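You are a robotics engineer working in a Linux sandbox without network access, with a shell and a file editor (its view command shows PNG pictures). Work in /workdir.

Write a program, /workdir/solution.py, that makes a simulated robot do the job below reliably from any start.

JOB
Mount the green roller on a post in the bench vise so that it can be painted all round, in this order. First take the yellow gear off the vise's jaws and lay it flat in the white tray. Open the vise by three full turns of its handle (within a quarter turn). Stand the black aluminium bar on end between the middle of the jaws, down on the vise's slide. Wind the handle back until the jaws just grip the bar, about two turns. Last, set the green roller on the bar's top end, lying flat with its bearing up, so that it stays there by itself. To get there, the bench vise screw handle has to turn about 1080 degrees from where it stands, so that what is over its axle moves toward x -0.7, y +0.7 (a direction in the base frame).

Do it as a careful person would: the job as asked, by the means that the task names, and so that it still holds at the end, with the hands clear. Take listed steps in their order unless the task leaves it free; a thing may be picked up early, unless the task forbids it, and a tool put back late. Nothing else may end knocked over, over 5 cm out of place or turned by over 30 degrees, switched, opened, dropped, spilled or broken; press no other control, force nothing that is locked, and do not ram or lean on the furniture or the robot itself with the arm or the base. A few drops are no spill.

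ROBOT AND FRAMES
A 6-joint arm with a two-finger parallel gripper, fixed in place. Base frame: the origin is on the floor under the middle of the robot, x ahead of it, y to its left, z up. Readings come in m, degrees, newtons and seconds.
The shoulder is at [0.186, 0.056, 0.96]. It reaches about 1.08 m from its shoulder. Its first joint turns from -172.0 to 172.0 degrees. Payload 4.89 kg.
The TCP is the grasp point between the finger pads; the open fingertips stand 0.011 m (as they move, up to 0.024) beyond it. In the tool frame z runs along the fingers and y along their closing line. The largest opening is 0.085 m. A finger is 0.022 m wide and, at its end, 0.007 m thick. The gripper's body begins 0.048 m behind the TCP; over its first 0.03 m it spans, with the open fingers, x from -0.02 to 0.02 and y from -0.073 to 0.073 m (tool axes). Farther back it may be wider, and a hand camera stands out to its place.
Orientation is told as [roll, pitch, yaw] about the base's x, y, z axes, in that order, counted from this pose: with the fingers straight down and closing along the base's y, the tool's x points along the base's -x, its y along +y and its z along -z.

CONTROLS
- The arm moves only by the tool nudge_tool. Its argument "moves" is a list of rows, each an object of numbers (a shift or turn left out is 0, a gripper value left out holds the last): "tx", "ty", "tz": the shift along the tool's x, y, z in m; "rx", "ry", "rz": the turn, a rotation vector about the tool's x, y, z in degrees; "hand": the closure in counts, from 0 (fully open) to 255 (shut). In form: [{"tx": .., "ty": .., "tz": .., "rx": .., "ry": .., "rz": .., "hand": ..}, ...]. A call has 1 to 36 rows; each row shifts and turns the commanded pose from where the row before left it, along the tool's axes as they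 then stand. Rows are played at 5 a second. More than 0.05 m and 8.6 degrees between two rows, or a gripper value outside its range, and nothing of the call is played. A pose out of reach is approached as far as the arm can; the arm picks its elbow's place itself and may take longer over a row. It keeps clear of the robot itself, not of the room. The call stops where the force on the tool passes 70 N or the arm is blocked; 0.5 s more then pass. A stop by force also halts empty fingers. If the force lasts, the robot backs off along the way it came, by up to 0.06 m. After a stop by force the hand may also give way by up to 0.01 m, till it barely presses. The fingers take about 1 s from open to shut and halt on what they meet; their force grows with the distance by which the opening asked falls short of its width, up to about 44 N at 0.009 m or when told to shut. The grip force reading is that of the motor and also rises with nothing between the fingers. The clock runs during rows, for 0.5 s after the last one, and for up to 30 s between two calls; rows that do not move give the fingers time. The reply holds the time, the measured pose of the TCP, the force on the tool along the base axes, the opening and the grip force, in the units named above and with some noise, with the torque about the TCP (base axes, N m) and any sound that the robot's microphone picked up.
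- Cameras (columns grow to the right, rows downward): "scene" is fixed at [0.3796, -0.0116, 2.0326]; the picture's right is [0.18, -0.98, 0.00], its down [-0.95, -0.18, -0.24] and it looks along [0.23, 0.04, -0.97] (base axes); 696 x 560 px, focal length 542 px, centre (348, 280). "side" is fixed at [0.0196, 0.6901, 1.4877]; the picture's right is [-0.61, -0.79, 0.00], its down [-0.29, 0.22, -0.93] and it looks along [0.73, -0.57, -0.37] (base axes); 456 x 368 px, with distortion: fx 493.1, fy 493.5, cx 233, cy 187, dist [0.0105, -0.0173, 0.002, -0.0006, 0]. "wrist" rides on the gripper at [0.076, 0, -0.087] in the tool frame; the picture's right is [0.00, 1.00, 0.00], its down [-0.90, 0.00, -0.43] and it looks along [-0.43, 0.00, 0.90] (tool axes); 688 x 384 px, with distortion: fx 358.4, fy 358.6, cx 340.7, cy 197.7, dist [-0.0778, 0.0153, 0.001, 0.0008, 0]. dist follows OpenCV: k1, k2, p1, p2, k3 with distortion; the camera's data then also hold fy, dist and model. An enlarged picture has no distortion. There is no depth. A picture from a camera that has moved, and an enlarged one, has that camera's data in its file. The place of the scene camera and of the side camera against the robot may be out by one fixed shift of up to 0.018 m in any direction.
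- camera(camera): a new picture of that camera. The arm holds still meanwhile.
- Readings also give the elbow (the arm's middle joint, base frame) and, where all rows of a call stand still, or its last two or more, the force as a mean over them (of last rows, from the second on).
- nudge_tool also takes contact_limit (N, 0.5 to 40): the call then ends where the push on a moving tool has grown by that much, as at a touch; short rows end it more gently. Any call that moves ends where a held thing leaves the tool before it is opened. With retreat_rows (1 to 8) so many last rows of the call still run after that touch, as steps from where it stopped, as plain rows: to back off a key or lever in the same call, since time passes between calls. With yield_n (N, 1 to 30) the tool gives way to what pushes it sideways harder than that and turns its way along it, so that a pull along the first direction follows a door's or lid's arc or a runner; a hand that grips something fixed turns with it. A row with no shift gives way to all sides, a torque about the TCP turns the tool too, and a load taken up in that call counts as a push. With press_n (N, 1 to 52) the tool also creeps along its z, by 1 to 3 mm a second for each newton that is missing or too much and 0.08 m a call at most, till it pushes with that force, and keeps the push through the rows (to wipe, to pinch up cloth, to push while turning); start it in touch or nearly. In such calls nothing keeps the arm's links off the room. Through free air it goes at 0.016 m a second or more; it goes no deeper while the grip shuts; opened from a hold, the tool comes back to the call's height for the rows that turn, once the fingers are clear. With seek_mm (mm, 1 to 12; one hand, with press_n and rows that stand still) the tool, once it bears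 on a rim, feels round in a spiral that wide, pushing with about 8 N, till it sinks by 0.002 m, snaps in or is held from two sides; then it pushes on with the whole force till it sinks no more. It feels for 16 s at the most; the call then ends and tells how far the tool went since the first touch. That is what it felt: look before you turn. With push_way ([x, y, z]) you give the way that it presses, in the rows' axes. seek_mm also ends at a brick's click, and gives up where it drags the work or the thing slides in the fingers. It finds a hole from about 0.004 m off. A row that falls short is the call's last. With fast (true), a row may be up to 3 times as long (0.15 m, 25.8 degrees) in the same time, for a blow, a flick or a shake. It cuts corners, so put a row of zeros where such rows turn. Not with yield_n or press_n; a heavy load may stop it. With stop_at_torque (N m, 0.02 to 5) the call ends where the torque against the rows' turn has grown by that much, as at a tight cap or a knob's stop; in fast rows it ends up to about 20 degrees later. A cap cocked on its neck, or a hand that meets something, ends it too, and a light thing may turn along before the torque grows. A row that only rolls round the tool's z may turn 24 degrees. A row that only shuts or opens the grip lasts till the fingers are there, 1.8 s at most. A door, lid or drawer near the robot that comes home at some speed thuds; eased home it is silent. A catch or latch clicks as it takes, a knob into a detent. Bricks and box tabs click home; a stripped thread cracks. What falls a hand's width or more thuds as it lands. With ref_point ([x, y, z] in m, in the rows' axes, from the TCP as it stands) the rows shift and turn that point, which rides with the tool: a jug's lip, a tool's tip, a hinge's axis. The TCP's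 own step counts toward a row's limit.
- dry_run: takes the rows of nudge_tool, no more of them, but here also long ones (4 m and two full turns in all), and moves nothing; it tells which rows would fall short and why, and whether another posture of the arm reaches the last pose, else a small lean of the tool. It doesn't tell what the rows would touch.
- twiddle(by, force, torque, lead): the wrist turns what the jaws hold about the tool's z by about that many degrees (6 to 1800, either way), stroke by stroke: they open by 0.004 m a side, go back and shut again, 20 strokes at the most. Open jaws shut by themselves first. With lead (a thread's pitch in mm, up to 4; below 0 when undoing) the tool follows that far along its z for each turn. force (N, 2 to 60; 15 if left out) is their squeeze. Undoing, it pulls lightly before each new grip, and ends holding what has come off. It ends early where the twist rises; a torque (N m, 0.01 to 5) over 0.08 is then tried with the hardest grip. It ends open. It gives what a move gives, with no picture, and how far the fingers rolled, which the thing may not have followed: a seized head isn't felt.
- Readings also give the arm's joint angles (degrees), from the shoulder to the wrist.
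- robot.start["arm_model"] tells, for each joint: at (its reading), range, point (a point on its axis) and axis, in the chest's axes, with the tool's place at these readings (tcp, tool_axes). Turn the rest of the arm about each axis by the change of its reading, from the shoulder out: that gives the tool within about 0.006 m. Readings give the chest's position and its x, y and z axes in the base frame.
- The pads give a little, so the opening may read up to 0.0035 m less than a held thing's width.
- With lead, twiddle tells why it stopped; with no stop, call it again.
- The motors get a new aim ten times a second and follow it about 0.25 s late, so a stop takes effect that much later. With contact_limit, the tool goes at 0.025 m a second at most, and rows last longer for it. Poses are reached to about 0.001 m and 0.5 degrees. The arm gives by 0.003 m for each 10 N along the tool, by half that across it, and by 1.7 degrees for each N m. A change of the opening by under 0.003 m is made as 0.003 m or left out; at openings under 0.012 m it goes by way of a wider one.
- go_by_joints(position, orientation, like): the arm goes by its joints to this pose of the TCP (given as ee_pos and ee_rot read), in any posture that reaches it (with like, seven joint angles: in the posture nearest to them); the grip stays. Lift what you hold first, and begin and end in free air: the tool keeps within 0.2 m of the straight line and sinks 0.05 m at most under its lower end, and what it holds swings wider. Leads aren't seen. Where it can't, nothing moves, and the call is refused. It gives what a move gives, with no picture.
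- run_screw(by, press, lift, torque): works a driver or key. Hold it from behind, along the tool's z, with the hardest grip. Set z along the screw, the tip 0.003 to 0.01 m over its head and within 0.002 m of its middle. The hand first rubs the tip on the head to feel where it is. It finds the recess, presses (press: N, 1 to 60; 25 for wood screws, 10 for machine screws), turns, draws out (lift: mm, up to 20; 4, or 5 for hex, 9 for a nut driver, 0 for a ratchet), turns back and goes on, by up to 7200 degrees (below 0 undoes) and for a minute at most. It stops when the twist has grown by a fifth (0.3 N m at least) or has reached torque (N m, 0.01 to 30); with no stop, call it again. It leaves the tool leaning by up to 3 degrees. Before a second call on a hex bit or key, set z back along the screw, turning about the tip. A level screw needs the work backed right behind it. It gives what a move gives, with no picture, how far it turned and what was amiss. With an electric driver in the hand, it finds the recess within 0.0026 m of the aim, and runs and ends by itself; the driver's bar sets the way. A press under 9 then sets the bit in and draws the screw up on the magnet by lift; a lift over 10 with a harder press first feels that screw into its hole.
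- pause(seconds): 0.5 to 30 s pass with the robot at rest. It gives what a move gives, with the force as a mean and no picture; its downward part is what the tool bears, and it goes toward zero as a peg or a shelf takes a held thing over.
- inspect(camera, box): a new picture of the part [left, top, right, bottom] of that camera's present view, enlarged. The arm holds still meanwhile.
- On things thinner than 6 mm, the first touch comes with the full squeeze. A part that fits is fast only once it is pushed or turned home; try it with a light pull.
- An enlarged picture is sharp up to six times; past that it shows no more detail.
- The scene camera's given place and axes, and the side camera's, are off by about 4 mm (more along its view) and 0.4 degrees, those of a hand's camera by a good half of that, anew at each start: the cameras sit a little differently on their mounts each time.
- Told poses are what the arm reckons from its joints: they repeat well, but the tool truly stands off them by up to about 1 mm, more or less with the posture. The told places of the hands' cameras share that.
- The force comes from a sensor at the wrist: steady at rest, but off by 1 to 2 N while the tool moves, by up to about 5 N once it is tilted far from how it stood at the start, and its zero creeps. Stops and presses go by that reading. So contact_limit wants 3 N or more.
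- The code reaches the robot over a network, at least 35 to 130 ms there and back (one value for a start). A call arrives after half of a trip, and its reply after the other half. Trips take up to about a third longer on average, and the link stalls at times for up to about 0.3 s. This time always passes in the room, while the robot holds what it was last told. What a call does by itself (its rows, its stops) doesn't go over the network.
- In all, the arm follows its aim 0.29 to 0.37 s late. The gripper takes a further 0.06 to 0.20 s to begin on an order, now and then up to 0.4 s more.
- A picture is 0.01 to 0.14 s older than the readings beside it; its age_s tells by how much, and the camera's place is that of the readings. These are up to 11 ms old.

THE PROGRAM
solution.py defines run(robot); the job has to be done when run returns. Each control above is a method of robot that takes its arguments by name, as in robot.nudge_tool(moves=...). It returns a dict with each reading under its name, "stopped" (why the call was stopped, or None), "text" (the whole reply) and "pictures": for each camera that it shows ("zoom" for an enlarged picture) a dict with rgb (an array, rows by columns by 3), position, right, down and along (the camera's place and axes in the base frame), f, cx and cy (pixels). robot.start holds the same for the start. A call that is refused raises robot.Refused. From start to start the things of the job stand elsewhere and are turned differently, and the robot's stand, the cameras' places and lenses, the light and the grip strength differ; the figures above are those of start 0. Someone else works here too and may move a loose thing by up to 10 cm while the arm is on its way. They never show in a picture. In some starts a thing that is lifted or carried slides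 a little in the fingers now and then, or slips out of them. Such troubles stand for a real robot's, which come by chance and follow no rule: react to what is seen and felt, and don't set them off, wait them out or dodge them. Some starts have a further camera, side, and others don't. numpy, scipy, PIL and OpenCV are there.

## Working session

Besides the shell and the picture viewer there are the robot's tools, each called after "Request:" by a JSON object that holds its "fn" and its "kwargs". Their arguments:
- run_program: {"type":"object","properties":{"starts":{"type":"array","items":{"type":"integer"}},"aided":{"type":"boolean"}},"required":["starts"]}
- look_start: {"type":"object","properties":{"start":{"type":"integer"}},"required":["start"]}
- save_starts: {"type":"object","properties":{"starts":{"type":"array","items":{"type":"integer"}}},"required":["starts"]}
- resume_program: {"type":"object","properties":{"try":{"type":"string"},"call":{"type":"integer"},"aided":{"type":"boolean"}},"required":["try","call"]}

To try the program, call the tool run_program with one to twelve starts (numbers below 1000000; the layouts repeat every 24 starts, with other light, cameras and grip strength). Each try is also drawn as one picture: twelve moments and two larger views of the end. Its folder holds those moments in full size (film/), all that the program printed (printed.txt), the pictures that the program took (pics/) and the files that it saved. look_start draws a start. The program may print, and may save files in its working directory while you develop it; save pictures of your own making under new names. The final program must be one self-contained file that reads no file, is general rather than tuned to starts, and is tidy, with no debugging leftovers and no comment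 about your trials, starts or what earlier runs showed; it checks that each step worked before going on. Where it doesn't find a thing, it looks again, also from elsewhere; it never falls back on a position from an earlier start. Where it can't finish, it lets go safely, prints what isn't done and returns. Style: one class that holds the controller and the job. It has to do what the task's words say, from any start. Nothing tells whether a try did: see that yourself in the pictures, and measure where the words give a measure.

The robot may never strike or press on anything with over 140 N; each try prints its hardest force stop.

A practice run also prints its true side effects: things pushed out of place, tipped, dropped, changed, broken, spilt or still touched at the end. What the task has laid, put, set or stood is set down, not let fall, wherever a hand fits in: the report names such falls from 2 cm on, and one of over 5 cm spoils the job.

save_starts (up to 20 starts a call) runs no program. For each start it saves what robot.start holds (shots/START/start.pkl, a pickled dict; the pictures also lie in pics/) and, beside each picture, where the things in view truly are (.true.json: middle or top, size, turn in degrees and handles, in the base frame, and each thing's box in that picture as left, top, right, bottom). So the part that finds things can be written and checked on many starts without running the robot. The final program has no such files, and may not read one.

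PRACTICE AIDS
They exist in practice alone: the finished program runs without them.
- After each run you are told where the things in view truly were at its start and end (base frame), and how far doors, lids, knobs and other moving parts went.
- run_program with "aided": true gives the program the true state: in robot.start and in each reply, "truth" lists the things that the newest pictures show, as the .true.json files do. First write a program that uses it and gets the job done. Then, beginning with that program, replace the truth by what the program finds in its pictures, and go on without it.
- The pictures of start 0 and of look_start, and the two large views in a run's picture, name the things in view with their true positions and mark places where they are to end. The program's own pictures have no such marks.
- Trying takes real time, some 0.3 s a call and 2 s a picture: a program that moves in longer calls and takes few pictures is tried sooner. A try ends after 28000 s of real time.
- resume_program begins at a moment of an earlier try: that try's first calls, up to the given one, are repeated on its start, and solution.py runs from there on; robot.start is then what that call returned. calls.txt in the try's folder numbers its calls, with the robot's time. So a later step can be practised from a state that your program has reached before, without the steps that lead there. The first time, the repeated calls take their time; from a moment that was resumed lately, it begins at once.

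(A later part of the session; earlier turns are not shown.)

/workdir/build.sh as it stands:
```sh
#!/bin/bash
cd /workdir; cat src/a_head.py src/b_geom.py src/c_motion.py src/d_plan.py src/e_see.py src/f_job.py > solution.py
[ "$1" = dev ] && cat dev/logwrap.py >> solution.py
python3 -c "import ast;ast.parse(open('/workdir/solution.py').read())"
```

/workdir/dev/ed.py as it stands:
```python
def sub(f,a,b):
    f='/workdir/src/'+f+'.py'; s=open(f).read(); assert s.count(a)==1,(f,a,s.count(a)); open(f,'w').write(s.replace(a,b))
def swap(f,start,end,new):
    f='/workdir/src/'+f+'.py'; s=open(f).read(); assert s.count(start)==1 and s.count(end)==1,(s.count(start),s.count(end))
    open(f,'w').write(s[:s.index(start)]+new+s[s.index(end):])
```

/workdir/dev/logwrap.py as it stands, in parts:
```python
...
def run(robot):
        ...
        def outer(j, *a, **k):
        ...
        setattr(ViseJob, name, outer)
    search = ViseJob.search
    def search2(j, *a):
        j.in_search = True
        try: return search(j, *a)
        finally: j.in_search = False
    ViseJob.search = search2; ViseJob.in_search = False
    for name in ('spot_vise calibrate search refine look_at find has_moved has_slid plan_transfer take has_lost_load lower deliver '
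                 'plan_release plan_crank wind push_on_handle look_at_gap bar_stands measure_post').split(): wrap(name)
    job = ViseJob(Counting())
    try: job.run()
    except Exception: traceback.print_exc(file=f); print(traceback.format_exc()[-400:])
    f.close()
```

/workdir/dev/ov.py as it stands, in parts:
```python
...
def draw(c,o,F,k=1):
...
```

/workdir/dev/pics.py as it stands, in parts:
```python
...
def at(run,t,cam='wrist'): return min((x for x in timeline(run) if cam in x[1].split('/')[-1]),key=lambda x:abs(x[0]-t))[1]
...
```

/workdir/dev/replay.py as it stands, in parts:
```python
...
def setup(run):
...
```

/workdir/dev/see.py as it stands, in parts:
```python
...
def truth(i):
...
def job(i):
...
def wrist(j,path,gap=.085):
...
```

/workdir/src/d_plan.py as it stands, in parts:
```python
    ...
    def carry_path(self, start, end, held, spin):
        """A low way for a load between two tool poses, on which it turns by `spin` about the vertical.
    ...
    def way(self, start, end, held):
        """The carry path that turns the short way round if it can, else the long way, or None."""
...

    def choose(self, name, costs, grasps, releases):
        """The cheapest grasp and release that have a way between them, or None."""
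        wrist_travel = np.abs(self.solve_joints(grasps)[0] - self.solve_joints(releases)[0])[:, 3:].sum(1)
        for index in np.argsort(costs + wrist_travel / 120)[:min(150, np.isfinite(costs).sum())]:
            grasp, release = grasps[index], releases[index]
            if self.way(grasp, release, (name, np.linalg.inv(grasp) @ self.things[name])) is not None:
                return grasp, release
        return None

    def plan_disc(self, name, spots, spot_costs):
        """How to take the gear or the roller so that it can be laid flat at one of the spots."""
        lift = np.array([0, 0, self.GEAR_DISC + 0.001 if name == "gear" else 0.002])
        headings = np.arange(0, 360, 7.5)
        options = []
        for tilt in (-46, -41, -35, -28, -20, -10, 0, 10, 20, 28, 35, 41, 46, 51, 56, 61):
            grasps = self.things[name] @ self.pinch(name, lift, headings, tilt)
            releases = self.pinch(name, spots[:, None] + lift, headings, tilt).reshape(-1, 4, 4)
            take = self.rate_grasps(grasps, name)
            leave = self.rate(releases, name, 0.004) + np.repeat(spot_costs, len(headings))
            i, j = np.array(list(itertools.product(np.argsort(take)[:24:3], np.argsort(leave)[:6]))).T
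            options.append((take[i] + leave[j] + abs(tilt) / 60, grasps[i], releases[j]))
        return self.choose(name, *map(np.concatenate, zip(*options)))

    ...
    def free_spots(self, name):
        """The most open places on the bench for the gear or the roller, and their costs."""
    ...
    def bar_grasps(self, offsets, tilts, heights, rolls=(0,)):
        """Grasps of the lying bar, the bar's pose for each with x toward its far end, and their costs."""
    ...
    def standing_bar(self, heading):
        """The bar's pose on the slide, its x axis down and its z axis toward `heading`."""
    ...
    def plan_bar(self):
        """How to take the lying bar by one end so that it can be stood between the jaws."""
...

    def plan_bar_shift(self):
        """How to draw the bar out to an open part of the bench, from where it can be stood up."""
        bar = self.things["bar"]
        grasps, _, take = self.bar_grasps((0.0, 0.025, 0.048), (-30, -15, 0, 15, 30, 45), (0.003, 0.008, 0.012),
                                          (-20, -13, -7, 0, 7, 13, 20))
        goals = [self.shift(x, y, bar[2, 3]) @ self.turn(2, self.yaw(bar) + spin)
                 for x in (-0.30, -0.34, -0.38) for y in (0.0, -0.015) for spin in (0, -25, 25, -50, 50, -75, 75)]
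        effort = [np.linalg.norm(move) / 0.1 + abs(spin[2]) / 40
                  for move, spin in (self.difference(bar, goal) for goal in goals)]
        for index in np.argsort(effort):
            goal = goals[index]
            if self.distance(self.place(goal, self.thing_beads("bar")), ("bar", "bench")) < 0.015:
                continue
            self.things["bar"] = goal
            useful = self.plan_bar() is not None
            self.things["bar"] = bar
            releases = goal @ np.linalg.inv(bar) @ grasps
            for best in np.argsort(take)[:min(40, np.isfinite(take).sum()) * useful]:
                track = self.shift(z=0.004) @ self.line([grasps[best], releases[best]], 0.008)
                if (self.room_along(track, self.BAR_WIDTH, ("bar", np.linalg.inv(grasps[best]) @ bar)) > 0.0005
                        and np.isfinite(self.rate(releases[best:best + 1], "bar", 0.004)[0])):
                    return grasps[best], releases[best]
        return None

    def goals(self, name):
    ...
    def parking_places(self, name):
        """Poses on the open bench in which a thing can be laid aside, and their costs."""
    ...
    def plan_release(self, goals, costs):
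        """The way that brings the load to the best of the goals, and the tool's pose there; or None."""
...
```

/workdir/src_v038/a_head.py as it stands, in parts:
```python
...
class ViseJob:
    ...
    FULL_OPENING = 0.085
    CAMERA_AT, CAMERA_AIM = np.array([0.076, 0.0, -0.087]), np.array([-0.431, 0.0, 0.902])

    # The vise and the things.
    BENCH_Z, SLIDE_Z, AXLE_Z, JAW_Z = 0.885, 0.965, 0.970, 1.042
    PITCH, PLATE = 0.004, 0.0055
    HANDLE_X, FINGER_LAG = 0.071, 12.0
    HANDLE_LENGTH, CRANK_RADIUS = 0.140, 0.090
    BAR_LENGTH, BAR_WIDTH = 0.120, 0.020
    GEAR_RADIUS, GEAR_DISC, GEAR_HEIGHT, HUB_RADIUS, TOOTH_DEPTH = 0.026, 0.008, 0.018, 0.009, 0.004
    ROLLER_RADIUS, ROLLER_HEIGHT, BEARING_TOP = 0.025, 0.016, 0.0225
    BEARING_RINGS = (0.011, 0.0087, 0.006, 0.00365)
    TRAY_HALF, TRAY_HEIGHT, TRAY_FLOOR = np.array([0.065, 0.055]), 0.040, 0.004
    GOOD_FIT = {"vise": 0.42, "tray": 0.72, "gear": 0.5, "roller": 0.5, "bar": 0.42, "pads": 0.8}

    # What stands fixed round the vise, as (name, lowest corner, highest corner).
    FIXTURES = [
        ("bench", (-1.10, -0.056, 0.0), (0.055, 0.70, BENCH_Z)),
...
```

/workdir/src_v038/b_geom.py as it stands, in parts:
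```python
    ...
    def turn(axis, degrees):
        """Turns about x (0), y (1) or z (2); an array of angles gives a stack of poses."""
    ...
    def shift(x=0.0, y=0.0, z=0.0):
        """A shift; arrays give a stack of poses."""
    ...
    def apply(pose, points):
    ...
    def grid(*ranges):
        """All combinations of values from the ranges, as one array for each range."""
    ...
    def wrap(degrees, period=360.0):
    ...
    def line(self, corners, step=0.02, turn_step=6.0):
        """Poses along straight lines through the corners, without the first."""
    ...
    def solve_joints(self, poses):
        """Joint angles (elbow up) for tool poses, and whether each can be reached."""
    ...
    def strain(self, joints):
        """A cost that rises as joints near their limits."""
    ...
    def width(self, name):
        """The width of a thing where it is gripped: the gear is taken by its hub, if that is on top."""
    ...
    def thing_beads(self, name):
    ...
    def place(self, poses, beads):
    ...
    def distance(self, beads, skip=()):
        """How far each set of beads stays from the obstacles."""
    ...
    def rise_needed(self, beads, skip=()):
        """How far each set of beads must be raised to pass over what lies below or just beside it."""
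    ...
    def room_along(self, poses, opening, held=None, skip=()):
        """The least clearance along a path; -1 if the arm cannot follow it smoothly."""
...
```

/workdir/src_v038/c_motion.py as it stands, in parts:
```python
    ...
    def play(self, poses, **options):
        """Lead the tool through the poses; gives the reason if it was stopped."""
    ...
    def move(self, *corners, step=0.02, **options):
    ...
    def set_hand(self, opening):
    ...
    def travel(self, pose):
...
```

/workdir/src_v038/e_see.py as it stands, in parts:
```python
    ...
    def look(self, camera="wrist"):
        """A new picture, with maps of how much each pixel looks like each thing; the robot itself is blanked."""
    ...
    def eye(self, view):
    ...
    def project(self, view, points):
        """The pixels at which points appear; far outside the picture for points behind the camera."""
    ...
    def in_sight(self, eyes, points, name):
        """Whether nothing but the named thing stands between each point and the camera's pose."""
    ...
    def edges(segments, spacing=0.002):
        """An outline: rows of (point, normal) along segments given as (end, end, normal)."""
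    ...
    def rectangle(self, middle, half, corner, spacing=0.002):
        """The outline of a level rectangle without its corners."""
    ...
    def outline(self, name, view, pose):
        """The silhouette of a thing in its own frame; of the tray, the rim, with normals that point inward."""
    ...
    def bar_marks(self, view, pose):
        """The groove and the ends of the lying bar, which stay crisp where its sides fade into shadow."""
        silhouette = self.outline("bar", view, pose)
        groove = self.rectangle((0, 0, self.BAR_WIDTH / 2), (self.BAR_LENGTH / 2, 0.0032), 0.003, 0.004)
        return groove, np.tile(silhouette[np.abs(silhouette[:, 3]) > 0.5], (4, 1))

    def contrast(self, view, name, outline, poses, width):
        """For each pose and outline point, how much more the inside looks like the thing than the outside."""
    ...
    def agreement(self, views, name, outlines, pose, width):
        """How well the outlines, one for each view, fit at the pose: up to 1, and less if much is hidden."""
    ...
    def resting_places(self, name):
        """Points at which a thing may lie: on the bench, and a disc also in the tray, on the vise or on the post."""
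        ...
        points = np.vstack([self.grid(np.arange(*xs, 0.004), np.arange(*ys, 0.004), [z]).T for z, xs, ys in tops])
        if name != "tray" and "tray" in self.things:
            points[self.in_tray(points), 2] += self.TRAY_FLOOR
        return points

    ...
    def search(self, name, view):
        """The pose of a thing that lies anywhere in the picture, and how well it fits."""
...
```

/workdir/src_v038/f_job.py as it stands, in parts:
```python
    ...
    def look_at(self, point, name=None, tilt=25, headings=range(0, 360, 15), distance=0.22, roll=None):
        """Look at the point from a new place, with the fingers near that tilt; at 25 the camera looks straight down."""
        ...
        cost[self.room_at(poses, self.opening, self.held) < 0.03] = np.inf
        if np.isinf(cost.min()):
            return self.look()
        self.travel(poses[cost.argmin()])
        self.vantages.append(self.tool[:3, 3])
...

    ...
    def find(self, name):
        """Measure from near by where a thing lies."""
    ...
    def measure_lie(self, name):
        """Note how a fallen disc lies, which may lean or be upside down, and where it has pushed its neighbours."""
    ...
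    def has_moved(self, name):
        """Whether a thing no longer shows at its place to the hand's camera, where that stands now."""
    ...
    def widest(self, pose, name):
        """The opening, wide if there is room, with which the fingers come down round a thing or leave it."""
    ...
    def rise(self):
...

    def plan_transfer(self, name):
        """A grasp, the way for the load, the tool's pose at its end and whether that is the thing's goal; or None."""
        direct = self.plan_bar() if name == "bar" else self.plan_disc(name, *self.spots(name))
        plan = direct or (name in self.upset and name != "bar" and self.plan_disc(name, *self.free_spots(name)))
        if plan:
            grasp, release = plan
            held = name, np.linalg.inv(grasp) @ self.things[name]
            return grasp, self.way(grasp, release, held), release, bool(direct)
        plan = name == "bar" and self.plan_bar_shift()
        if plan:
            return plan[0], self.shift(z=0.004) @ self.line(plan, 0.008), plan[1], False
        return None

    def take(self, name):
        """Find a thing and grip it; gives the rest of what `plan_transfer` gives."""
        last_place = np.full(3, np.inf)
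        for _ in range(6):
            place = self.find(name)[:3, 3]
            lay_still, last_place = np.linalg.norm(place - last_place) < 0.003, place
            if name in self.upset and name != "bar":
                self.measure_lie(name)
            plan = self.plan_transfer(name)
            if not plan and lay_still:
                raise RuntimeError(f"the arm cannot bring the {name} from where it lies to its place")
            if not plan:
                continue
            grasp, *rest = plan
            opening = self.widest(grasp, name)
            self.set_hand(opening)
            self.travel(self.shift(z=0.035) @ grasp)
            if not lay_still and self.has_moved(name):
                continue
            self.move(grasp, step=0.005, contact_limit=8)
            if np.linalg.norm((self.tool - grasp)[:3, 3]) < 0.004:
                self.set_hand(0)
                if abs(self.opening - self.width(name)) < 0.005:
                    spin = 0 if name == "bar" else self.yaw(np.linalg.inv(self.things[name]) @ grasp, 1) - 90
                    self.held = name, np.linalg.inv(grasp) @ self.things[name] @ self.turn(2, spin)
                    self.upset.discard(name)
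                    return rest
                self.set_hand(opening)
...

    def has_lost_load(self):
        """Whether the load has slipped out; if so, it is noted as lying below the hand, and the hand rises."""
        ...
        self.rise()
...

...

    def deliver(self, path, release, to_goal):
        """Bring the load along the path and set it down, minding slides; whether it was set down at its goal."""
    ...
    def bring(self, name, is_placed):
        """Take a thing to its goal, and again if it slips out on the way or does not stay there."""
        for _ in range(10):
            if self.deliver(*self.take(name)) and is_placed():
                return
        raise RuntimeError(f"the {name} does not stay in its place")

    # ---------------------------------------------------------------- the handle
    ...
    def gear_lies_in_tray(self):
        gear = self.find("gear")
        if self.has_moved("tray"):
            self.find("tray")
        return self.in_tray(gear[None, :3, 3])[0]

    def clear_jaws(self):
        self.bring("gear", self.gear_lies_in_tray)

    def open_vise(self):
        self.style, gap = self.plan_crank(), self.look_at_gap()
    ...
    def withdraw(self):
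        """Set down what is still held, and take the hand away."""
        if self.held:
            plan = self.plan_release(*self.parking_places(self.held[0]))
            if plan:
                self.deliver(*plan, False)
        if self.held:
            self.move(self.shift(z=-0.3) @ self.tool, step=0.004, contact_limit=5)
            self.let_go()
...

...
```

```bash
cd /workdir && cat > dev/l19d.py <<'EOF'
import sys; sys.path.insert(0,'/workdir/dev')
from see import *
j=job(19); V,th=truth(19); j.vise=V; j.things=dict(th); j.handle_angle=1080
print([ (a,r) for a,r in zip(j.robot.start['arm_model']['at'],j.robot.start['arm_model']['range'])])
for yaw,facing,tilt in ((100,0,40),(125,180,-40),(140,0,50)):
    j.things['bar']=j.shift(-.30,-.005,.895)@j.turn(2,yaw)
    g,l,t=j.bar_grasps((0.042,),(tilt,),(0.002,)); k=facing//180
    r=j.standing_bar(0)@np.linalg.inv(l[k])@g[k]; held=('bar',np.linalg.inv(g[k])@j.things['bar'])
    print('release',r[:3,3],r[:3,2],j.solve_joints(r)[0].round(),'grasp',j.solve_joints(g[k])[0].round())
    s=j.wrap(j.yaw(r,1)-j.yaw(g[k],1))
    for spin in (s,s-np.copysign(360,s),0):
        p=j.carry_path(g[k],r,held,spin); q,ok=j.solve_joints(p)
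        print(round(spin),''.join('.#'[int(not o)] for o in ok),q[~ok][:1].round(),p[:,2,3].max().round(3), j.room_along(p,.02,held))
EOF
python3 dev/l19d.py
```

```text
[(-7.3, [-170.0, 170.0]), (-6.39, [-95.0, 112.0]), (0.0, [0.0, 0.0]), (83.25, [2.0, 164.0]), (76.81, [-66.0, 273.0]), (90.05, [-170.0, 170.0]), (-7.23, [-175.0, 175.0])]
release [0.0312 0.     1.075 ] [-0.766  -0.     -0.6428] [-100.   44.   49.   81.   41. -105.] grasp [ -61.   50.   70.  158.  102. -165.]
-100 ............####################.. [[ -69.   65.    0.   70.   95. -133.]] 1.194 -1.0
260 ..####..............###############.......................... [[ -64.   47.   71.  154.   94. -174.]] 1.194 -1.0
0 ....................... [] 1.193 0.016534627467393877
release [0.0312 0.     1.075 ] [-0.766  -0.     -0.6428] [-100.   44.   49.   81.   41.   75.] grasp [-68.  48.  74. 162.  82. -10.]
-125 ...............#####################.. [[-71.  64.   0.  67.  92.  35.]] 1.194 -1.0
235 ................################....####................. [[-77.  68.   0.  69.  76. -89.]] 1.194 -1.0
0 .......................... [] 1.193 0.016343296557664873
release [0.0297 0.     1.0775] [-0.6428 -0.     -0.766 ] [ -98.   44.   46.   83.   50. -100.] grasp [-73.  50.  78. 173.  65. 157.]
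-140 ......######........####################. [[-70.  42.  75. 154.  85. 173.]] 1.196 -1.0
220 .............########################................. [[-80.  67.   7.  72.  62.  86.]] 1.196 -1.0
0 ....####.................... [[-75.  41.  78. 158.  67. 175.]] 1.195 -1.0
```

```bash
cd /workdir && cat >> dev/l19d.py <<'EOF'
    lift=j.shift(z=.004); rise,fall=j.line([p[0],lift@g[k]],.008),j.line([p[-1],lift@r],.008)
    print('rise',j.room_along(rise,.02,held,tuple(j.things)),'fall',j.room_along(fall,.02,held), j.way(g[k],r,held) is not None, j.solve_joints(fall)[1].all())
EOF
python3 dev/l19d.py | grep rise; grep -n "for spin in (spin" src/d_plan.py; python3 dev/l19c.py | sed -n 4,10p
```

```text
rise 0.0030000033378601073 fall -0.006 False True
rise 0.0030000033378601073 fall -0.006 False True
rise -0.0011419615596532824 fall -0.006 False True
43:        for spin in (spin, spin - np.copysign(360, spin), 0)[:3 if abs(spin) > 60 else 1]:
0.0 180.0 -90.0 inf inf [1 0 1 1] [inf inf  3. inf] ['-', '-', False, '-']
0.0 180.0 -80.0 0.0 4.2 [0 0 1 1] [inf inf 2.8 inf] ['-', '-', False, '-']
0.0 180.0 -70.0 0.0 3.7 [0 0 1 0] [inf inf 2.7 inf] ['-', '-', False, '-']
0.0 180.0 -60.0 0.0 3.2 [0 0 1 0] [inf inf 2.6 inf] ['-', '-', False, '-']
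0.0 180.0 -50.0 0.0 2.7 [0 0 1 0] [inf inf 2.6 inf] ['-', '-', False, '-']
0.0 180.0 -40.0 0.0 2.2 [0 0 1 0] [inf inf 2.6 inf] ['-', '-', False, '-']
0.0 180.0 -30.0 0.0 1.7 [0 0 1 0] [inf inf  3. inf] ['-', '-', False, '-']
```

```bash
cd /workdir && cat > dev/l19e.py <<'EOF'
import sys; sys.path.insert(0,'/workdir/dev')
from see import *
j=job(19); V,th=truth(19); j.vise=V; j.things=dict(th); j.handle_angle=1080; j.things['gear']=j.things['tray']@j.shift(z=.004)
for x in (-.26,-.30,-.34,-.38):
    row=[]
    for yaw in range(41,200,15):
        j.things['bar']=j.shift(x,-.005,.895)@j.turn(2,yaw); row.append(f"{yaw}:{'Y' if j.plan_bar() else '-'}")
    print(x,*row)
j.things['bar']=th['bar']
t=time.time(); p=j.plan_bar_shift(); print(time.time()-t, p and (p[1]@np.linalg.inv(p[0])@th['bar'])[:3,3], p and j.yaw(p[1]@np.linalg.inv(p[0])@th['bar']))
EOF
python3 - <<'EOF'
import sys; sys.path.insert(0,'/workdir/dev')
from ed import sub, swap
sub('d_plan','np.arange(-50, 81, 10), (0.002, 0.006))','np.arange(-50, 61, 10), (0.002, 0.006))')
EOF
python3 dev/l19e.py
```

```text
-0.26 41:- 56:Y 71:Y 86:Y 101:Y 116:Y 131:Y 146:- 161:- 176:- 191:-
-0.3 41:- 56:Y 71:Y 86:Y 101:Y 116:Y 131:Y 146:Y 161:Y 176:- 191:-
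-0.34 41:- 56:Y 71:Y 86:Y 101:Y 116:Y 131:Y 146:Y 161:Y 176:Y 191:-
-0.38 41:- 56:- 71:Y 86:Y 101:Y 116:Y 131:Y 146:Y 161:Y 176:Y 191:-
0.32704925537109375 [-0.38  -0.015  0.895] 65.99999999999999
```

```bash
cd /workdir && python3 - <<'EOF'
import sys; sys.path.insert(0,'/workdir/dev')
from ed import sub, swap
# ---- planning
swap('d_plan','    def choose(self, name, costs, grasps, releases):','    def plan_disc(self','''    def choose(self, name, costs, grasps, releases):
        """The cheapest grasp and release that have a way between them, as (grasp, way, release); or None."""
        wrist_travel = np.abs(self.solve_joints(grasps)[0] - self.solve_joints(releases)[0])[:, 3:].sum(1)
        for index in np.argsort(costs + wrist_travel / 120)[:min(150, np.isfinite(costs).sum())]:
            grasp, release = grasps[index], releases[index]
            path = self.way(grasp, release, (name, np.linalg.inv(grasp) @ self.things[name]))
            if path is not None:
                return grasp, path, release
        return None

''')
sub('d_plan','''    def plan_bar_shift(self):
        """How to draw the bar out to an open part of the bench, from where it can be stood up."""''','''    def plan_bar_shift(self, plan_next):
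        """How to draw the bar out to an open part of the bench, from where the next thing can be done with it."""''')
sub('d_plan','useful = self.plan_bar() is not None','useful = plan_next() is not None')
sub('d_plan','''                    return grasps[best], releases[best]
        return None
''','''                    return grasps[best], track, releases[best]
        return None

    def plan_ferry(self):
        """How to take the bar by one end, dip the other into the tray and roll off what lies on it; or None.

        Gives the grasp, the way to the tray, the tool's poses there, and the seat for the gear on the lying bar.
        """
        grasps, lying, take = self.bar_grasps((0.048,), (-80, -70, 70, 80), (0.002,))
        spots, costs = self.spots("gear")
        spot, heading, side = self.grid(range(len(spots)), range(0, 360, 5), (-1, 1))
        beside = self.shift(*spots[spot.astype(int)].T) @ self.turn(2, heading) @ self.shift(y=0.01 * side)
        ends = (beside[:, None] @ self.turn(1, np.array([0, 20, 20, 20])) @ self.shift(-self.SEAT)
                @ self.turn(0, np.outer(side, (0, 0, 35, 65))))
        ends[..., 2, 3] += self.rise_needed(self.place(ends, self.thing_beads("bar")), ("bar", "gear"))
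        options = []
        for index in np.flatnonzero(np.isfinite(take)):
            corners = ends @ np.linalg.inv(lying[index]) @ grasps[index]
            joints, reached = self.solve_joints(corners)
            cost = costs[spot.astype(int)] + self.strain(joints).max(1) / 4
            options += [(cost[k], index, corners[k]) for k in np.flatnonzero(reached.all(1))]
        for _, index, corners in sorted(options, key=lambda option: option[0])[:20]:
            held = "bar", np.linalg.inv(grasps[index]) @ self.things["bar"]
            path, tipping = self.way(grasps[index], corners[0], held), self.line(corners, 0.004, 1.5)
            seat = (lying[index] @ self.shift(self.SEAT, 0, self.BAR_WIDTH / 2))[:3, 3]
            if path is not None and self.room_along(tipping, self.BAR_WIDTH, held) > 0:
                return grasps[index], path, tipping, seat
        return None
''')
sub('a_head','''    BAR_LENGTH, BAR_WIDTH = 0.120, 0.020
''','''    BAR_LENGTH, BAR_WIDTH, SEAT = 0.120, 0.020, 0.048
''')
EOF
cat > dev/l19f.py <<'EOF'
import sys; sys.path.insert(0,'/workdir/dev')
from see import *
j=job(19); V,th=truth(19); j.vise=V; j.things=dict(th)
for x in (-.30,-.34,-.38):
    row=[]
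    for yaw in range(66,150,25):
        j.things['bar']=j.shift(x,-.005,.895)@j.turn(2,yaw); t=time.time(); p=j.plan_ferry(); row.append(f"{yaw}:{'Y' if p else '-'}({time.time()-t:.1f}s)")
        if p:
            G=np.linalg.inv(p[0])@j.things['bar']; seat=np.linalg.inv(j.things['bar'])@j.shift(*p[3]); e=np.linalg.inv(j.things['tray'])@p[2][[0,13,-1]]@G@seat
            q=j.plan_disc('gear',p[3][None],np.zeros(1))
            row.append(f"seat {(1000*e[:,:3,3]).round().tolist()} disc {q is not None} q {j.solve_joints(p[2][-1])[0].round()}\n")
    print(x,*row)
j.things['bar']=th['bar']
t=time.time(); p=j.plan_bar_shift(j.plan_ferry); print(time.time()-t, p and (p[2]@np.linalg.inv(p[0])@th['bar'])[:3,3], p and j.yaw(p[2]@np.linalg.inv(p[0])@th['bar']))
EOF
python3 dev/l19f.py
```

```text
-0.3 66:-(0.4s) 91:-(0.3s) 116:Y(0.4s) seat [[-4.0, 21.0, 60.0], [-3.0, 18.0, 53.0], [-12.0, 16.0, 49.0]] disc True q [-53.  81.  17. 161.  69.  59.]
 141:-(0.3s)
-0.34 66:-(0.3s) 91:-(0.3s) 116:Y(0.4s) seat [[-4.0, 21.0, 60.0], [-3.0, 18.0, 53.0], [-12.0, 16.0, 49.0]] disc True q [-53.  81.  17. 161.  69.  59.]
 141:-(0.3s)
-0.38 66:-(0.3s) 91:-(0.3s) 116:Y(0.3s) seat [[-4.0, 21.0, 60.0], [-3.0, 18.0, 53.0], [-12.0, 16.0, 49.0]] disc True q [-53.  81.  17. 161.  69.  59.]
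 141:-(0.3s)
10.287134408950806 [-0.38  -0.015  0.895] 116.00000000000001
```

```bash
cd /workdir && python3 - <<'EOF'
import sys; sys.path.insert(0,'/workdir/dev')
from ed import sub, swap
swap('f_job','    def plan_transfer(self, name):','    def has_lost_load(self):','''    def plan_transfer(self, name):
        """A grasp, the way for the load, the tool's pose at its end and whether that is the thing's goal; or None."""
        direct = self.plan_bar() if name == "bar" else self.plan_disc(name, *self.spots(name))
        if direct:
            return *direct, True
        if name == "bar":
            return self.plan_bar_shift(self.plan_bar)
        return self.plan_disc(name, *self.free_spots(name)) if name in self.upset else None

    def take(self, name, make_plan):
        """Find a thing and grip it as planned; gives the rest of the plan."""
        last_place = np.full(3, np.inf)
        for _ in range(6):
            place = self.find(name)[:3, 3]
            lay_still, last_place = np.linalg.norm(place - last_place) < 0.003, place
            if name in self.upset and name != "bar":
                self.measure_lie(name)
            plan = make_plan()
            if not plan and lay_still:
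                raise RuntimeError(f"the arm cannot bring the {name} from where it lies to its place")
            if not plan:
                continue
            grasp, *rest = plan
            opening = self.widest(grasp, name)
            self.set_hand(opening)
            self.travel(self.shift(z=0.035) @ grasp)
            if not lay_still and self.has_moved(name):
                continue
            self.move(grasp, step=0.005, contact_limit=8)
            if np.linalg.norm((self.tool - grasp)[:3, 3]) < 0.004:
                self.set_hand(0)
                if abs(self.opening - self.width(name)) < 0.005:
                    spin = 0 if name == "bar" else self.yaw(np.linalg.inv(self.things[name]) @ grasp, 1) - 90
                    self.held = name, np.linalg.inv(grasp) @ self.things[name] @ self.turn(2, spin)
                    self.upset.discard(name)
                    return rest
                self.set_hand(opening)
            self.upset.add(name)
            self.rise()
        raise RuntimeError(f"the fingers get no hold of the {name}")

''')
sub('f_job','def deliver(self, path, release, to_goal):','def deliver(self, path, release, to_goal=False):')
sub('f_job','''            if self.deliver(*self.take(name)) and is_placed():
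                return
        raise RuntimeError(f"the {name} does not stay in its place")
''','''            if self.deliver(*self.take(name, lambda: self.plan_transfer(name))) and is_placed():
                return
        raise RuntimeError(f"the {name} does not stay in its place")

    def lay_aside(self):
        plan = self.held and self.plan_release(*self.parking_places(self.held[0]))
        if plan:
            self.deliver(*plan)

    def ferry_gear(self):
        """Lay the gear on the far end of the bar, reach into the tray with that and roll the gear off."""
        self.find("bar")
        plan = self.plan_ferry()
        if not plan:
            self.deliver(*self.take("bar", lambda: self.plan_bar_shift(self.plan_ferry)))
        elif np.linalg.norm(self.things["gear"][:3, 3] - plan[-1]) > 0.006:
            self.deliver(*self.take("gear", lambda: self.plan_disc("gear", plan[-1][None], np.zeros(1))))
        else:
            path, tipping, _ = self.take("bar", self.plan_ferry)
            if not (self.move(path[0], step=0.005) or self.move(*path[1:], tipping[0], step=0.008)):
                self.play(tipping[1:], contact_limit=8)
                self.things["gear"] = self.things["tray"] @ self.shift(z=self.TRAY_FLOOR)
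                self.move(self.tool @ self.shift(z=-0.07), step=0.003)
            if not self.has_lost_load():
                self.lay_aside()
''')
sub('f_job','''        self.bring("gear", self.gear_lies_in_tray)
''','''        self.find("gear")
        if self.plan_transfer("gear"):
            return self.bring("gear", self.gear_lies_in_tray)
        for _ in range(10):
            self.ferry_gear()
            if self.gear_lies_in_tray():
                return
        raise RuntimeError("the gear does not get into the tray")
''')
sub('f_job','''        if self.held:
            plan = self.plan_release(*self.parking_places(self.held[0]))
            if plan:
                self.deliver(*plan, False)
        if self.held:
''','''        self.lay_aside()
        if self.held:
''')
sub('f_job','''        if np.isinf(cost.min()):
            return self.look()
''','''        if np.isinf(cost.min()):
            return self.look_at(point, name, tilt, headings, distance.max() + 0.06, roll) if distance.max() < 0.4 else self.look()
''')
sub('e_see','''        if name != "tray" and "tray" in self.things:
''','''        if name == "gear" and "bar" in self.things:
            along, across, _ = np.abs(self.apply(np.linalg.inv(self.things["bar"]), points)).T
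            points[(along < self.BAR_LENGTH / 2) & (across < self.BAR_WIDTH / 2) & (points[:, 2] == self.BENCH_Z), 2] += self.BAR_WIDTH
        if name != "tray" and "tray" in self.things:
''')
sub('e_see','''        return groove, np.tile(''','''        groove = groove[self.in_sight(self.eye(view), self.apply(pose, groove[:, :3]) + (0, 0, 0.002), "bar")]
        return groove, np.tile(''')
EOF
sed -i "s/'plan_release plan_crank/'plan_release plan_ferry plan_bar_shift ferry_gear plan_crank/" dev/logwrap.py; ./build.sh dev
```

```text
(no output)
```

Request:
{"fn": "run_program", "kwargs": {"starts": [19]}}

```text
start 19: the program ran to its end; ended at 68 s after 35 calls; force stops 0; side effects: none; picture: runs/040_start19/film.png
truly, at the start (base frame, m): printed gear middle [0.27, -0.8, 1.051], turned -180.0 degrees; flake tray top [0.964, -0.796, 0.889], turned -65.0 degrees; bench vise screw handle middle [0.187, -0.795, 0.927], turned to 360.0 degrees (shut -1080.0, open 5400.0); profile offcut middle [0.635, -0.776, 0.895], turned -139.0 degrees; printed roller middle [0.76, -0.8, 0.893], turned -180.0 degrees
truly, at the end (base frame, m): printed gear middle [0.27, -0.8, 1.051], turned -180.0 degrees; flake tray top [0.964, -0.796, 0.889], turned -65.0 degrees; bench vise screw handle middle [0.187, -0.795, 0.927], turned to 360.0 degrees (shut -1080.0, open 5400.0); profile offcut middle [0.635, -0.776, 0.895], turned -139.0 degrees; printed roller middle [0.76, -0.8, 0.893], turned -180.0 degrees; bench vise jaw middle [0.294, -0.795, 0.965], slid to 0.004 (shut -0.012, open 0.06); test cube middle [0.515, -0.975, 0.973], turned -170.0 degrees; green-trim printer bed middle [0.515, -1.005, 0.954], slid to -0.0 (shut -0.02,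 open 0.12); green-trim printer print head middle [0.545, -1.034, 1.103], slid to 0.0 (shut -0.08, open 0.14); green-trim printer gantry middle [0.566, -1.056, 1.1], slid to -0.0 (shut -0.09, open 0.095); green-trim printer feed tube middle [0.643, -0.993, 1.244]; green-trim printer print button middle [0.421, -1.067, 1.296], slid to -0.0 (shut 0.0, open 0.003); second printed roller bearing middle [0.76, -0.8, 0.904], slid to 0.0 (shut 0.0, open 0.006); green-trim printer home button middle [0.448, -1.067, 1.296], slid to -0.0 (shut 0.0, open 0.003); green-trim printer unload button middle [0.475, -1.067, 1.296], slid to -0.0 (shut 0.0, open 0.003); green-trim printer load button middle [0.502, -1.067, 1.296], slid to -0.0 (shut 0.0, open 0.003)
truly, parts that move: bench vise screw handle turns from -1080 (shut) to 5400 (open) degrees: 360 at the start, 360 to 360 on the way, 360 at the end; bench vise jaw slides from -12 (shut) to 60 (open) mm: 4 at the start, 4 to 4 on the way, 4 at the end; green-trim printer print button slides from 0 (shut) to 3 (open) mm: -0 at the start, -0 to -0 on the way, -0 at the end; green-trim printer home button slides from 0 (shut) to 3 (open) mm: -0 at the start, -0 to -0 on the way, -0 at the end; green-trim printer print head slides from -80 (shut) to 140 (open) mm: 0 at the start, 0 to 0 on the way, 0 at the end; green-trim printer unload button slides from 0 (shut) to 3 (open) mm: -0 at the start, -0 to -0 on the way, -0 at the end; green-trim printer load button slides from 0 (shut) to 3 (open) mm: -0 at the start, -0 to -0 on the way, -0 at the end; green-trim printer heat button slides from 0 (shut) to 3 (open) mm: -0 at the start, -0 to -0 on the way, -0 at the end
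Stopped: the bar is not to be found. Not done: lay the gear in the tray; open the vise by three turns; stand the bar between the jaws; wind the jaws onto the bar; set the roller on the bar.
```

```bash
cd /workdir && grep -v "refine\|push_on\|plan_ferry -> None" $(ls -d runs/*_start19 | tail -1)/log.txt | cut -c1-190 | head -70
```

```text
 #1 [0] spot_vise -> (P[ 282.7 -808.1    0. ] y-180 t0.0, 0.7861)  (0.4s)
 #1 [0] search tray -> (P[-690.1   -0.3  885. ] y25 t0.0, 0.8095)  (1.4s)
 #1 [0] search roller -> (P[-488.     4.5  885. ] y0 t0.0, 0.9337)  (0.0s)
 #1 [0] search bar -> (P[-362.5  -19.3  895. ] y41 t0.0, 0.7303)  (1.0s)
 #3 [9] look_at (-0.05, 0, 1) gear 15 -> wrist tool P[ -71.2  -20.8 1179.5] y45 t24.8 (0.0s)
 #5 [14] look_at (-0.05, 0, 1) gear 15 -> wrist tool P[ -33.9  -61.6 1169.5] y-75 t5.1 (0.0s)
 #7 [18] look_at (-0.05, 0, 1) gear 15 -> wrist tool P[ -21.8   -7.6 1179. ] y165 t25.1 (0.0s)
 #7 [18] calibrate -> 0.5712 vise P[ 272.2 -793.7    0. ] y180 t0.0 179.73 mount (array([-0.0042,  0.0004, -0.0034]), array([ 0.1409,  0.2195, -0.0477])) (1.6s)
     #9 [24] look_at [-0.6901 -0.0003  0.885 ] tray 25 range(0, 360, 15) 0.34 None -> wrist tool P[-560.9  -72.4 1059.7] y150 t57.8 (0.0s)
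   #9 [24] look_at [-0.6901 -0.0003  0.885 ] tray -> wrist tool P[-560.9  -72.4 1059.7] y150 t57.8 (0.0s)
   #9 [24] search tray -> (P[-689.1   -1.4  885. ] y26 t0.0, 0.9037)  (0.9s)
 #9 [24] find tray -> P[-689.1   -1.4  885. ] y26 t0.0  (0.9s)
   #11 [29] look_at [0.008 0.    1.042] gear -> wrist tool P[  29.2  -19.  1150.2] y135 t25.2 (0.0s)
   #11 [29] search gear -> (P[   3.3    4.3 1042. ] y0 t0.0, 0.9151)  (0.1s)
 #11 [29] find gear -> P[   3.3    4.3 1042. ] y0 t0.0  (0.1s)
 #11 [29] plan_transfer gear -> None  (0.2s)
     #13 [33] look_at [-0.3625 -0.0193  0.895 ] bar -> wrist tool P[-337.1  -33.2 1003.2] y150 t24.8 (0.0s)
     #13 [33] search bar -> (P[-362.2  -20.5  895. ] y41 t0.0, 0.3661)  (0.6s)
     #14 [33] search bar -> (P[ 46.2  45.4 895. ] y76 t0.0, 0)  (0.5s)
       #16 [37] look_at [-0.02   0.1    0.885] bar 25 range(0, 360, 15) 0.34 None -> wrist tool P[   1.    79.3 1113.4] y135 t25.1 (0.0s)
     #16 [37] look_at [-0.02   0.1    0.885] bar -> wrist tool P[   1.    79.3 1113.4] y135 t25.1 (0.0s)
     #16 [37] search bar -> (P[-358.7  -21.7  895. ] y41 t0.0, 0.7846)  (0.6s)
     #18 [40] look_at [-0.3587 -0.0217  0.895 ] bar -> wrist tool P[-329.9  -28.5 1002.1] y165 t24.6 (0.0s)
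     #18 [40] search bar -> (P[-362.4  -20.5  895. ] y41 t0.0, 0.373)  (0.6s)
     #19 [40] search bar -> (P[ 46.8  45.3 895. ] y76 t0.0, 0)  (0.7s)
     #21 [43] look_at [-0.22   0.     0.885] bar -> wrist tool P[-190.7   -7.5 1053.2] y165 t25.3 (0.0s)
     #21 [43] search bar -> (P[-360.6  -21.   895. ] y41 t0.0, 0.7805)  (0.8s)
     #23 [46] look_at [-0.3606 -0.021   0.895 ] bar -> wrist tool P[-334.4  -35.6 1064.4] y150 t25.0 (0.0s)
     #23 [46] search bar -> (P[-361.9  -20.3  895. ] y41 t0.0, 0.3361)  (0.6s)
     #24 [46] search bar -> (P[ 46.8  45.3 895. ] y76 t0.0, 0)  (0.5s)
     #26 [50] look_at [-0.42   0.     0.885] bar -> wrist tool P[-378.9  -24.8  986.7] y150 t35.1 (0.0s)
     #26 [50] search bar -> (P[-362.3  -20.4  895. ] y41 t0.0, 0.3075)  (0.6s)
     #27 [50] search bar -> (P[ 46.8  45.3 895. ] y76 t0.0, 0)  (0.5s)
     #29 [53] look_at [-0.62   0.     0.885] bar -> wrist tool P[-547.2  -42.7  959.4] y150 t57.7 (0.0s)
     #29 [53] search bar -> (P[-608.8   91.9  895. ] y12 t0.0, -0)  (0.5s)
     #30 [53] search bar -> (P[-362.5  -19.2  895. ] y41 t0.0, 0.7749)  (1.1s)
     #32 [57] look_at [-0.3625 -0.0192  0.895 ] bar -> wrist tool P[-336.3  -33.9 1063.9] y150 t25.2 (0.0s)
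     #32 [57] search bar -> (P[-362.   -20.6  895. ] y41 t0.0, 0.3363)  (0.6s)
     #34 [66] look_at [-0.05  -0.04   0.885] bar -> wrist tool P[-100.4  -68.5 1046.8] y30 t34.8 (0.0s)
     #34 [66] search bar -> (P[-47.9  89.8 895. ] y23 t0.0, 0)  (0.3s)
```

```bash
cd /workdir && cat > dev/barq.py <<'EOF'
import sys; sys.path.insert(0,'/workdir/dev')
from replay import *
from pics import at
run=sys.argv[1]; j,L,fs=setup(run); T,th=truth(int(run.split('start')[1])); ims=[]
for t in map(float,sys.argv[2:]):
    v=wrist(j,at(run,t)); j.things={k:th[k] for k in ('tray','roller','gear')}
    pose,q=j.search('bar',v); marks=j.bar_marks(v,pose)
    print(t,q,[round(j.agreement([v],'bar',[o],pose,.001),2) for o in marks],round(j.agreement([v],'bar',[j.outline('bar',v,pose)],pose,.001),2))
    c=j.project(v,pose[None,:3,3])[0].astype(int); cut=lambda im:cv2.resize(np.pad(im,((150,150),(150,150),(0,0)))[c[1]+30:c[1]+270,c[0]+30:c[0]+270],None,fx=1.5,fy=1.5)
    ims+= [cut(v['rgb']),cut(draw(j,v,j.apply(pose,np.vstack(marks)[:,:3])))]
Image.fromarray(np.hstack(ims)).save('v/a.png')
EOF
python3 dev/barq.py 040_start19 33 43
```

```text
33.0 0.368511286648837 [0.92, 0.28] 0.62
43.0 0.7782969041304155 [0.83, 0.78] 0.76
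```

View /workdir/v/a.png

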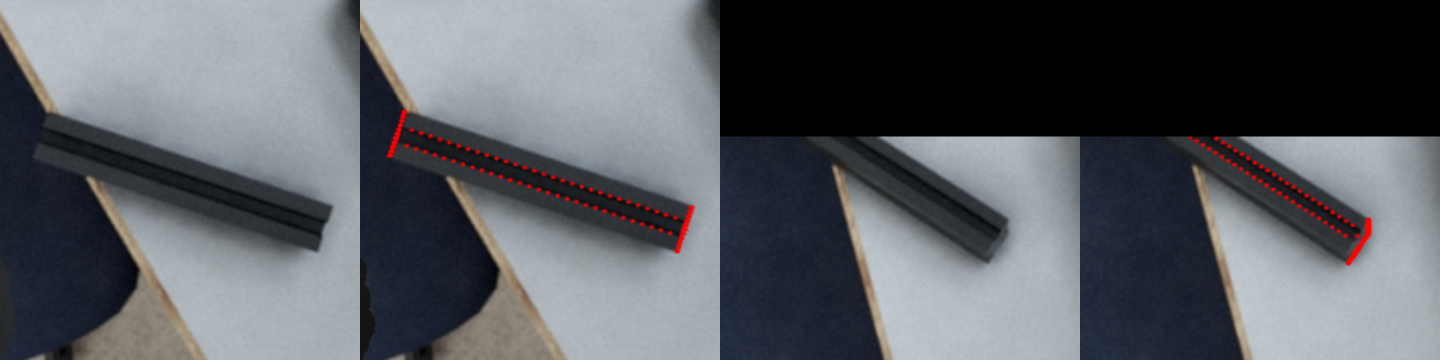

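```bash
cd /workdir && python3 - <<'EOF'
import sys; sys.path.insert(0,'/workdir/dev')
from ed import sub, swap
swap('e_see','    def bar_marks(self, view, pose):','    def contrast(self','''    def bar_marks(self, view, pose):
        """The lying bar's groove, and its ends against the bench: they stay crisp where its sides fade into shadow."""
        groove = self.rectangle((0, 0, self.BAR_WIDTH / 2), (self.BAR_LENGTH / 2, 0.0032), 0.003, 0.004)
        groove = groove[self.in_sight(self.eye(view), self.apply(pose, groove[:, :3]) + (0, 0, 0.002), "bar")]
        silhouette, eye = self.outline("bar", view, pose), self.eye(view)[:3, 3]
        rays = self.apply(pose, silhouette[:, :3]) - eye
        over_bench = eye[1] + rays[:, 1] * (self.BENCH_Z - eye[2]) / rays[:, 2] > self.BENCH_EDGE + 0.003
        return groove, np.tile(silhouette[over_bench & (np.abs(silhouette[:, 3]) > 0.5)], (4, 1))

''')
sub('e_see','''        bench = self.edges([((-0.55, -0.0506, self.BENCH_Z), (-0.13, -0.0506, self.BENCH_Z), (0, -1, 0)),
                            ((0.049, 0.06, self.BENCH_Z), (0.049, 0.28, self.BENCH_Z), (1, 0, 0))], 0.005)
''','''        y, z = self.BENCH_EDGE, self.BENCH_Z
        bench = self.edges([((-0.55, y, z), (-0.13, y, z), (0, -1, 0)),
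                            ((0.049, 0.06, z), (0.049, 0.28, z), (1, 0, 0))], 0.005)
''')
sub('a_head','''    BENCH_Z, SLIDE_Z, AXLE_Z, JAW_Z = 0.885, 0.965, 0.970, 1.042
''','''    BENCH_EDGE, BENCH_Z, SLIDE_Z, AXLE_Z, JAW_Z = -0.0506, 0.885, 0.965, 0.970, 1.042
''')
EOF
python3 dev/barq.py 040_start19 33 40; cat dev/both.sh; head -30 dev/barbench.py; head -20 dev/barneg.py
```

```text
33.0 0.91715882619222 [0.91, 0.96] 0.61
40.0 0.9154019037882487 [0.91, 0.96] 0.62
#!/bin/bash
cd /workdir; export OMP_NUM_THREADS=1 OPENBLAS_NUM_THREADS=1; s=$1; shift
python3 $s 0 "$@" > v/o0.txt 2>&1 & python3 $s 1 "$@" > v/o1.txt 2>&1; wait; cat v/o0.txt v/o1.txt
import sys; sys.path.insert(0,'/workdir/dev')
from see import *
def cases(pattern='03[2-9]'):
    for f in sorted(glob.glob(f'/workdir/runs/{pattern}_start*/bars.pkl')):
        i=int(f.split('start')[1].split('/')[0])
        for k,d in enumerate(pickle.load(open(f,'rb'))):
            j=job(i%24); j.vise=d['vise']; j.mounts=d['mounts']; j.things=dict(d['things']); j.reading=d['reading']; j.robot.pic=d['pic']
            yield f.split('/')[3],k,j,j.look(),d
if __name__=='__main__':
    last=None
    for run,k,j,v,d in cases(*sys.argv[1:2]):
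        if run!=last: print('\n'+run,end=' '); last=run
        if d['kind']=='look': p,q=j.search('bar',v)
        else: p,q=j.refine('bar',[v],d['bar'])
        if p is None: print('none',end=' | '); continue
        m,s=j.difference(d['bar'],p); s=j.wrap(s[2],180)
        print(f"{'A' if d['kind']!='look' else ''}y{1000*d['bar'][1,3]:.0f} q{q:.2f} {1000*m[0]:.1f},{1000*m[1]:.1f},{s:.1f}",end=' | ')
import sys; sys.path.insert(0,'/workdir/dev')
from replay import *
part=int(sys.argv[1])
for r in sorted(glob.glob('/workdir/runs/031_*'))[part::2]:
    run=os.path.basename(r); j,L,fs=setup(run); i=int(run.split('start')[1]); T,th=truth(i); out=[]
    for f in fs:
        j.things={k:v for k,v in th.items() if k in('tray',)}
        v=wrist(j,f); p,q=j.search('bar',v)
        if q>.2 and np.linalg.norm((p-th['bar'])[:2,3])>.015: out.append(f"{f[-13:-10]}:{q:.2f}@{1000*p[0,3]:.0f},{1000*p[1,3]:.0f},{j.yaw(p):.0f}")
    print(run,*out)
```

```bash
cd /workdir && python3 dev/barbench.py | python3 -c "
import sys,re
t=sys.stdin.read(); r=re.findall(r'q(\S+) (\S+),(\S+),(\S+)',t); import numpy as np; a=np.array(r,float)
print(len(a),'q pct',np.percentile(a[:,0],[0,5,25,50]),'err max',np.abs(a[a[:,0]>.42,1:]).max(0),'below',(a[:,0]<.42).sum())"; sed -i 's#runs/031_\*#runs/03[17]_*#' dev/barneg.py; dev/both.sh dev/barneg.py; ./build.sh dev
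```

```text
186 q pct [0.   0.5  0.73 0.81] err max [ 5.9 22.   1.2] below 6
031_start113 012:0.28@-630,71,0 132:0.23@-233,4,-165
031_start126 012:0.36@-640,41,164
031_start128 034:0.34@-629,72,0 035:0.29@-629,72,0 058:0.26@-601,50,1 084:0.94@-300,-1,-174 088:0.83@-300,-1,6
037_start135 007:0.49@-286,-44,38 037:0.38@-234,-23,37
037_start142 111:0.35@-476,139,99 117:0.86@18,113,90 176:0.32@-476,156,157
037_start144 115:0.33@-484,124,105
037_start146 004:0.25@-237,-5,4 009:0.44@-259,-7,-9 012:0.41@-664,37,148 028:0.40@-670,39,148
031_start123 012:0.38@-607,76,1
031_start127 009:0.27@-302,-50,173 062:0.56@-291,20,164 065:0.84@-292,20,164 068:0.94@-292,21,164 071:0.83@-292,21,164 120:0.30@-486,119,106
031_start129 012:0.27@-623,54,-0 064:0.65@-358,-24,165 067:0.90@-359,-24,165 069:0.89@-359,-25,165 073:0.69@-358,-25,165
037_start141 110:0.27@-499,120,113 139:0.21@-61,67,-3
037_start143 035:0.22@-607,50,0 036:0.22@-606,50,-1 110:0.34@-476,141,99
037_start145 019:0.27@-40,143,90 074:0.94@-300,-0,138 079:0.65@-300,-0,138
037_start147
```

Request:
{"fn": "run_program", "kwargs": {"starts": [19]}}

```text
start 19: the program ran to its end; ended at 73 s after 18 calls; force stops 0; side effects: none; picture: runs/041_start19/film.png
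truly, at the start (base frame, m): printed gear middle [0.27, -0.8, 1.051], turned -180.0 degrees; flake tray top [0.964, -0.796, 0.889], turned -65.0 degrees; bench vise screw handle middle [0.187, -0.795, 0.927], turned to 360.0 degrees (shut -1080.0, open 5400.0); profile offcut middle [0.635, -0.776, 0.895], turned -139.0 degrees; printed roller middle [0.76, -0.8, 0.893], turned -180.0 degrees
truly, at the end (base frame, m): printed gear middle [0.27, -0.8, 1.051], turned -180.0 degrees; flake tray top [0.964, -0.796, 0.889], turned -65.0 degrees; bench vise screw handle middle [0.187, -0.795, 0.927], turned to 360.0 degrees (shut -1080.0, open 5400.0); profile offcut middle [0.635, -0.776, 0.895], turned -139.0 degrees; printed roller middle [0.76, -0.8, 0.893], turned -180.0 degrees; second printed roller bearing middle [0.76, -0.8, 0.904], slid to 0.0 (shut 0.0, open 0.006); test cube middle [0.515, -0.975, 0.973], turned -170.0 degrees; green-trim printer feed tube middle [0.643, -0.993, 1.244]; green-trim printer print head middle [0.545, -1.034, 1.103], slid to 0.0 (shut -0.08, open 0.14); green-trim printer bed middle [0.515, -1.005, 0.954], slid to -0.0 (shut -0.02, open 0.12); green-trim printer gantry middle [0.566, -1.056, 1.1], slid to -0.0 (shut -0.09, open 0.095); bench vise jaw middle [0.294, -0.795, 0.965], slid to 0.004 (shut -0.012, open 0.06); green-trim printer heat button middle [0.529, -1.067, 1.296], slid to -0.0 (shut 0.0, open 0.003); green-trim printer head cable middle [0.594, -1.129, 1.102]; green-trim printer load button middle [0.502, -1.067, 1.296], slid to -0.0 (shut 0.0, open 0.003); green-trim printer unload button middle [0.475, -1.067, 1.296], slid to -0.0 (shut 0.0, open 0.003)
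truly, parts that move: bench vise screw handle turns from -1080 (shut) to 5400 (open) degrees: 360 at the start, 360 to 360 on the way, 360 at the end; bench vise jaw slides from -12 (shut) to 60 (open) mm: 4 at the start, 4 to 4 on the way, 4 at the end; green-trim printer print button slides from 0 (shut) to 3 (open) mm: -0 at the start, -0 to -0 on the way, -0 at the end; green-trim printer home button slides from 0 (shut) to 3 (open) mm: -0 at the start, -0 to -0 on the way, -0 at the end; green-trim printer print head slides from -80 (shut) to 140 (open) mm: 0 at the start, 0 to 0 on the way, 0 at the end; green-trim printer unload button slides from 0 (shut) to 3 (open) mm: -0 at the start, -0 to -0 on the way, -0 at the end; green-trim printer load button slides from 0 (shut) to 3 (open) mm: -0 at the start, -0 to -0 on the way, -0 at the end; green-trim printer heat button slides from 0 (shut) to 3 (open) mm: -0 at the start, -0 to -0 on the way, -0 at the end
Stopped: the arm cannot bring the bar from where it lies to its place. Not done: lay the gear in the tray; open the vise by three turns; stand the bar between the jaws; wind the jaws onto the bar; set the roller on the bar.
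```

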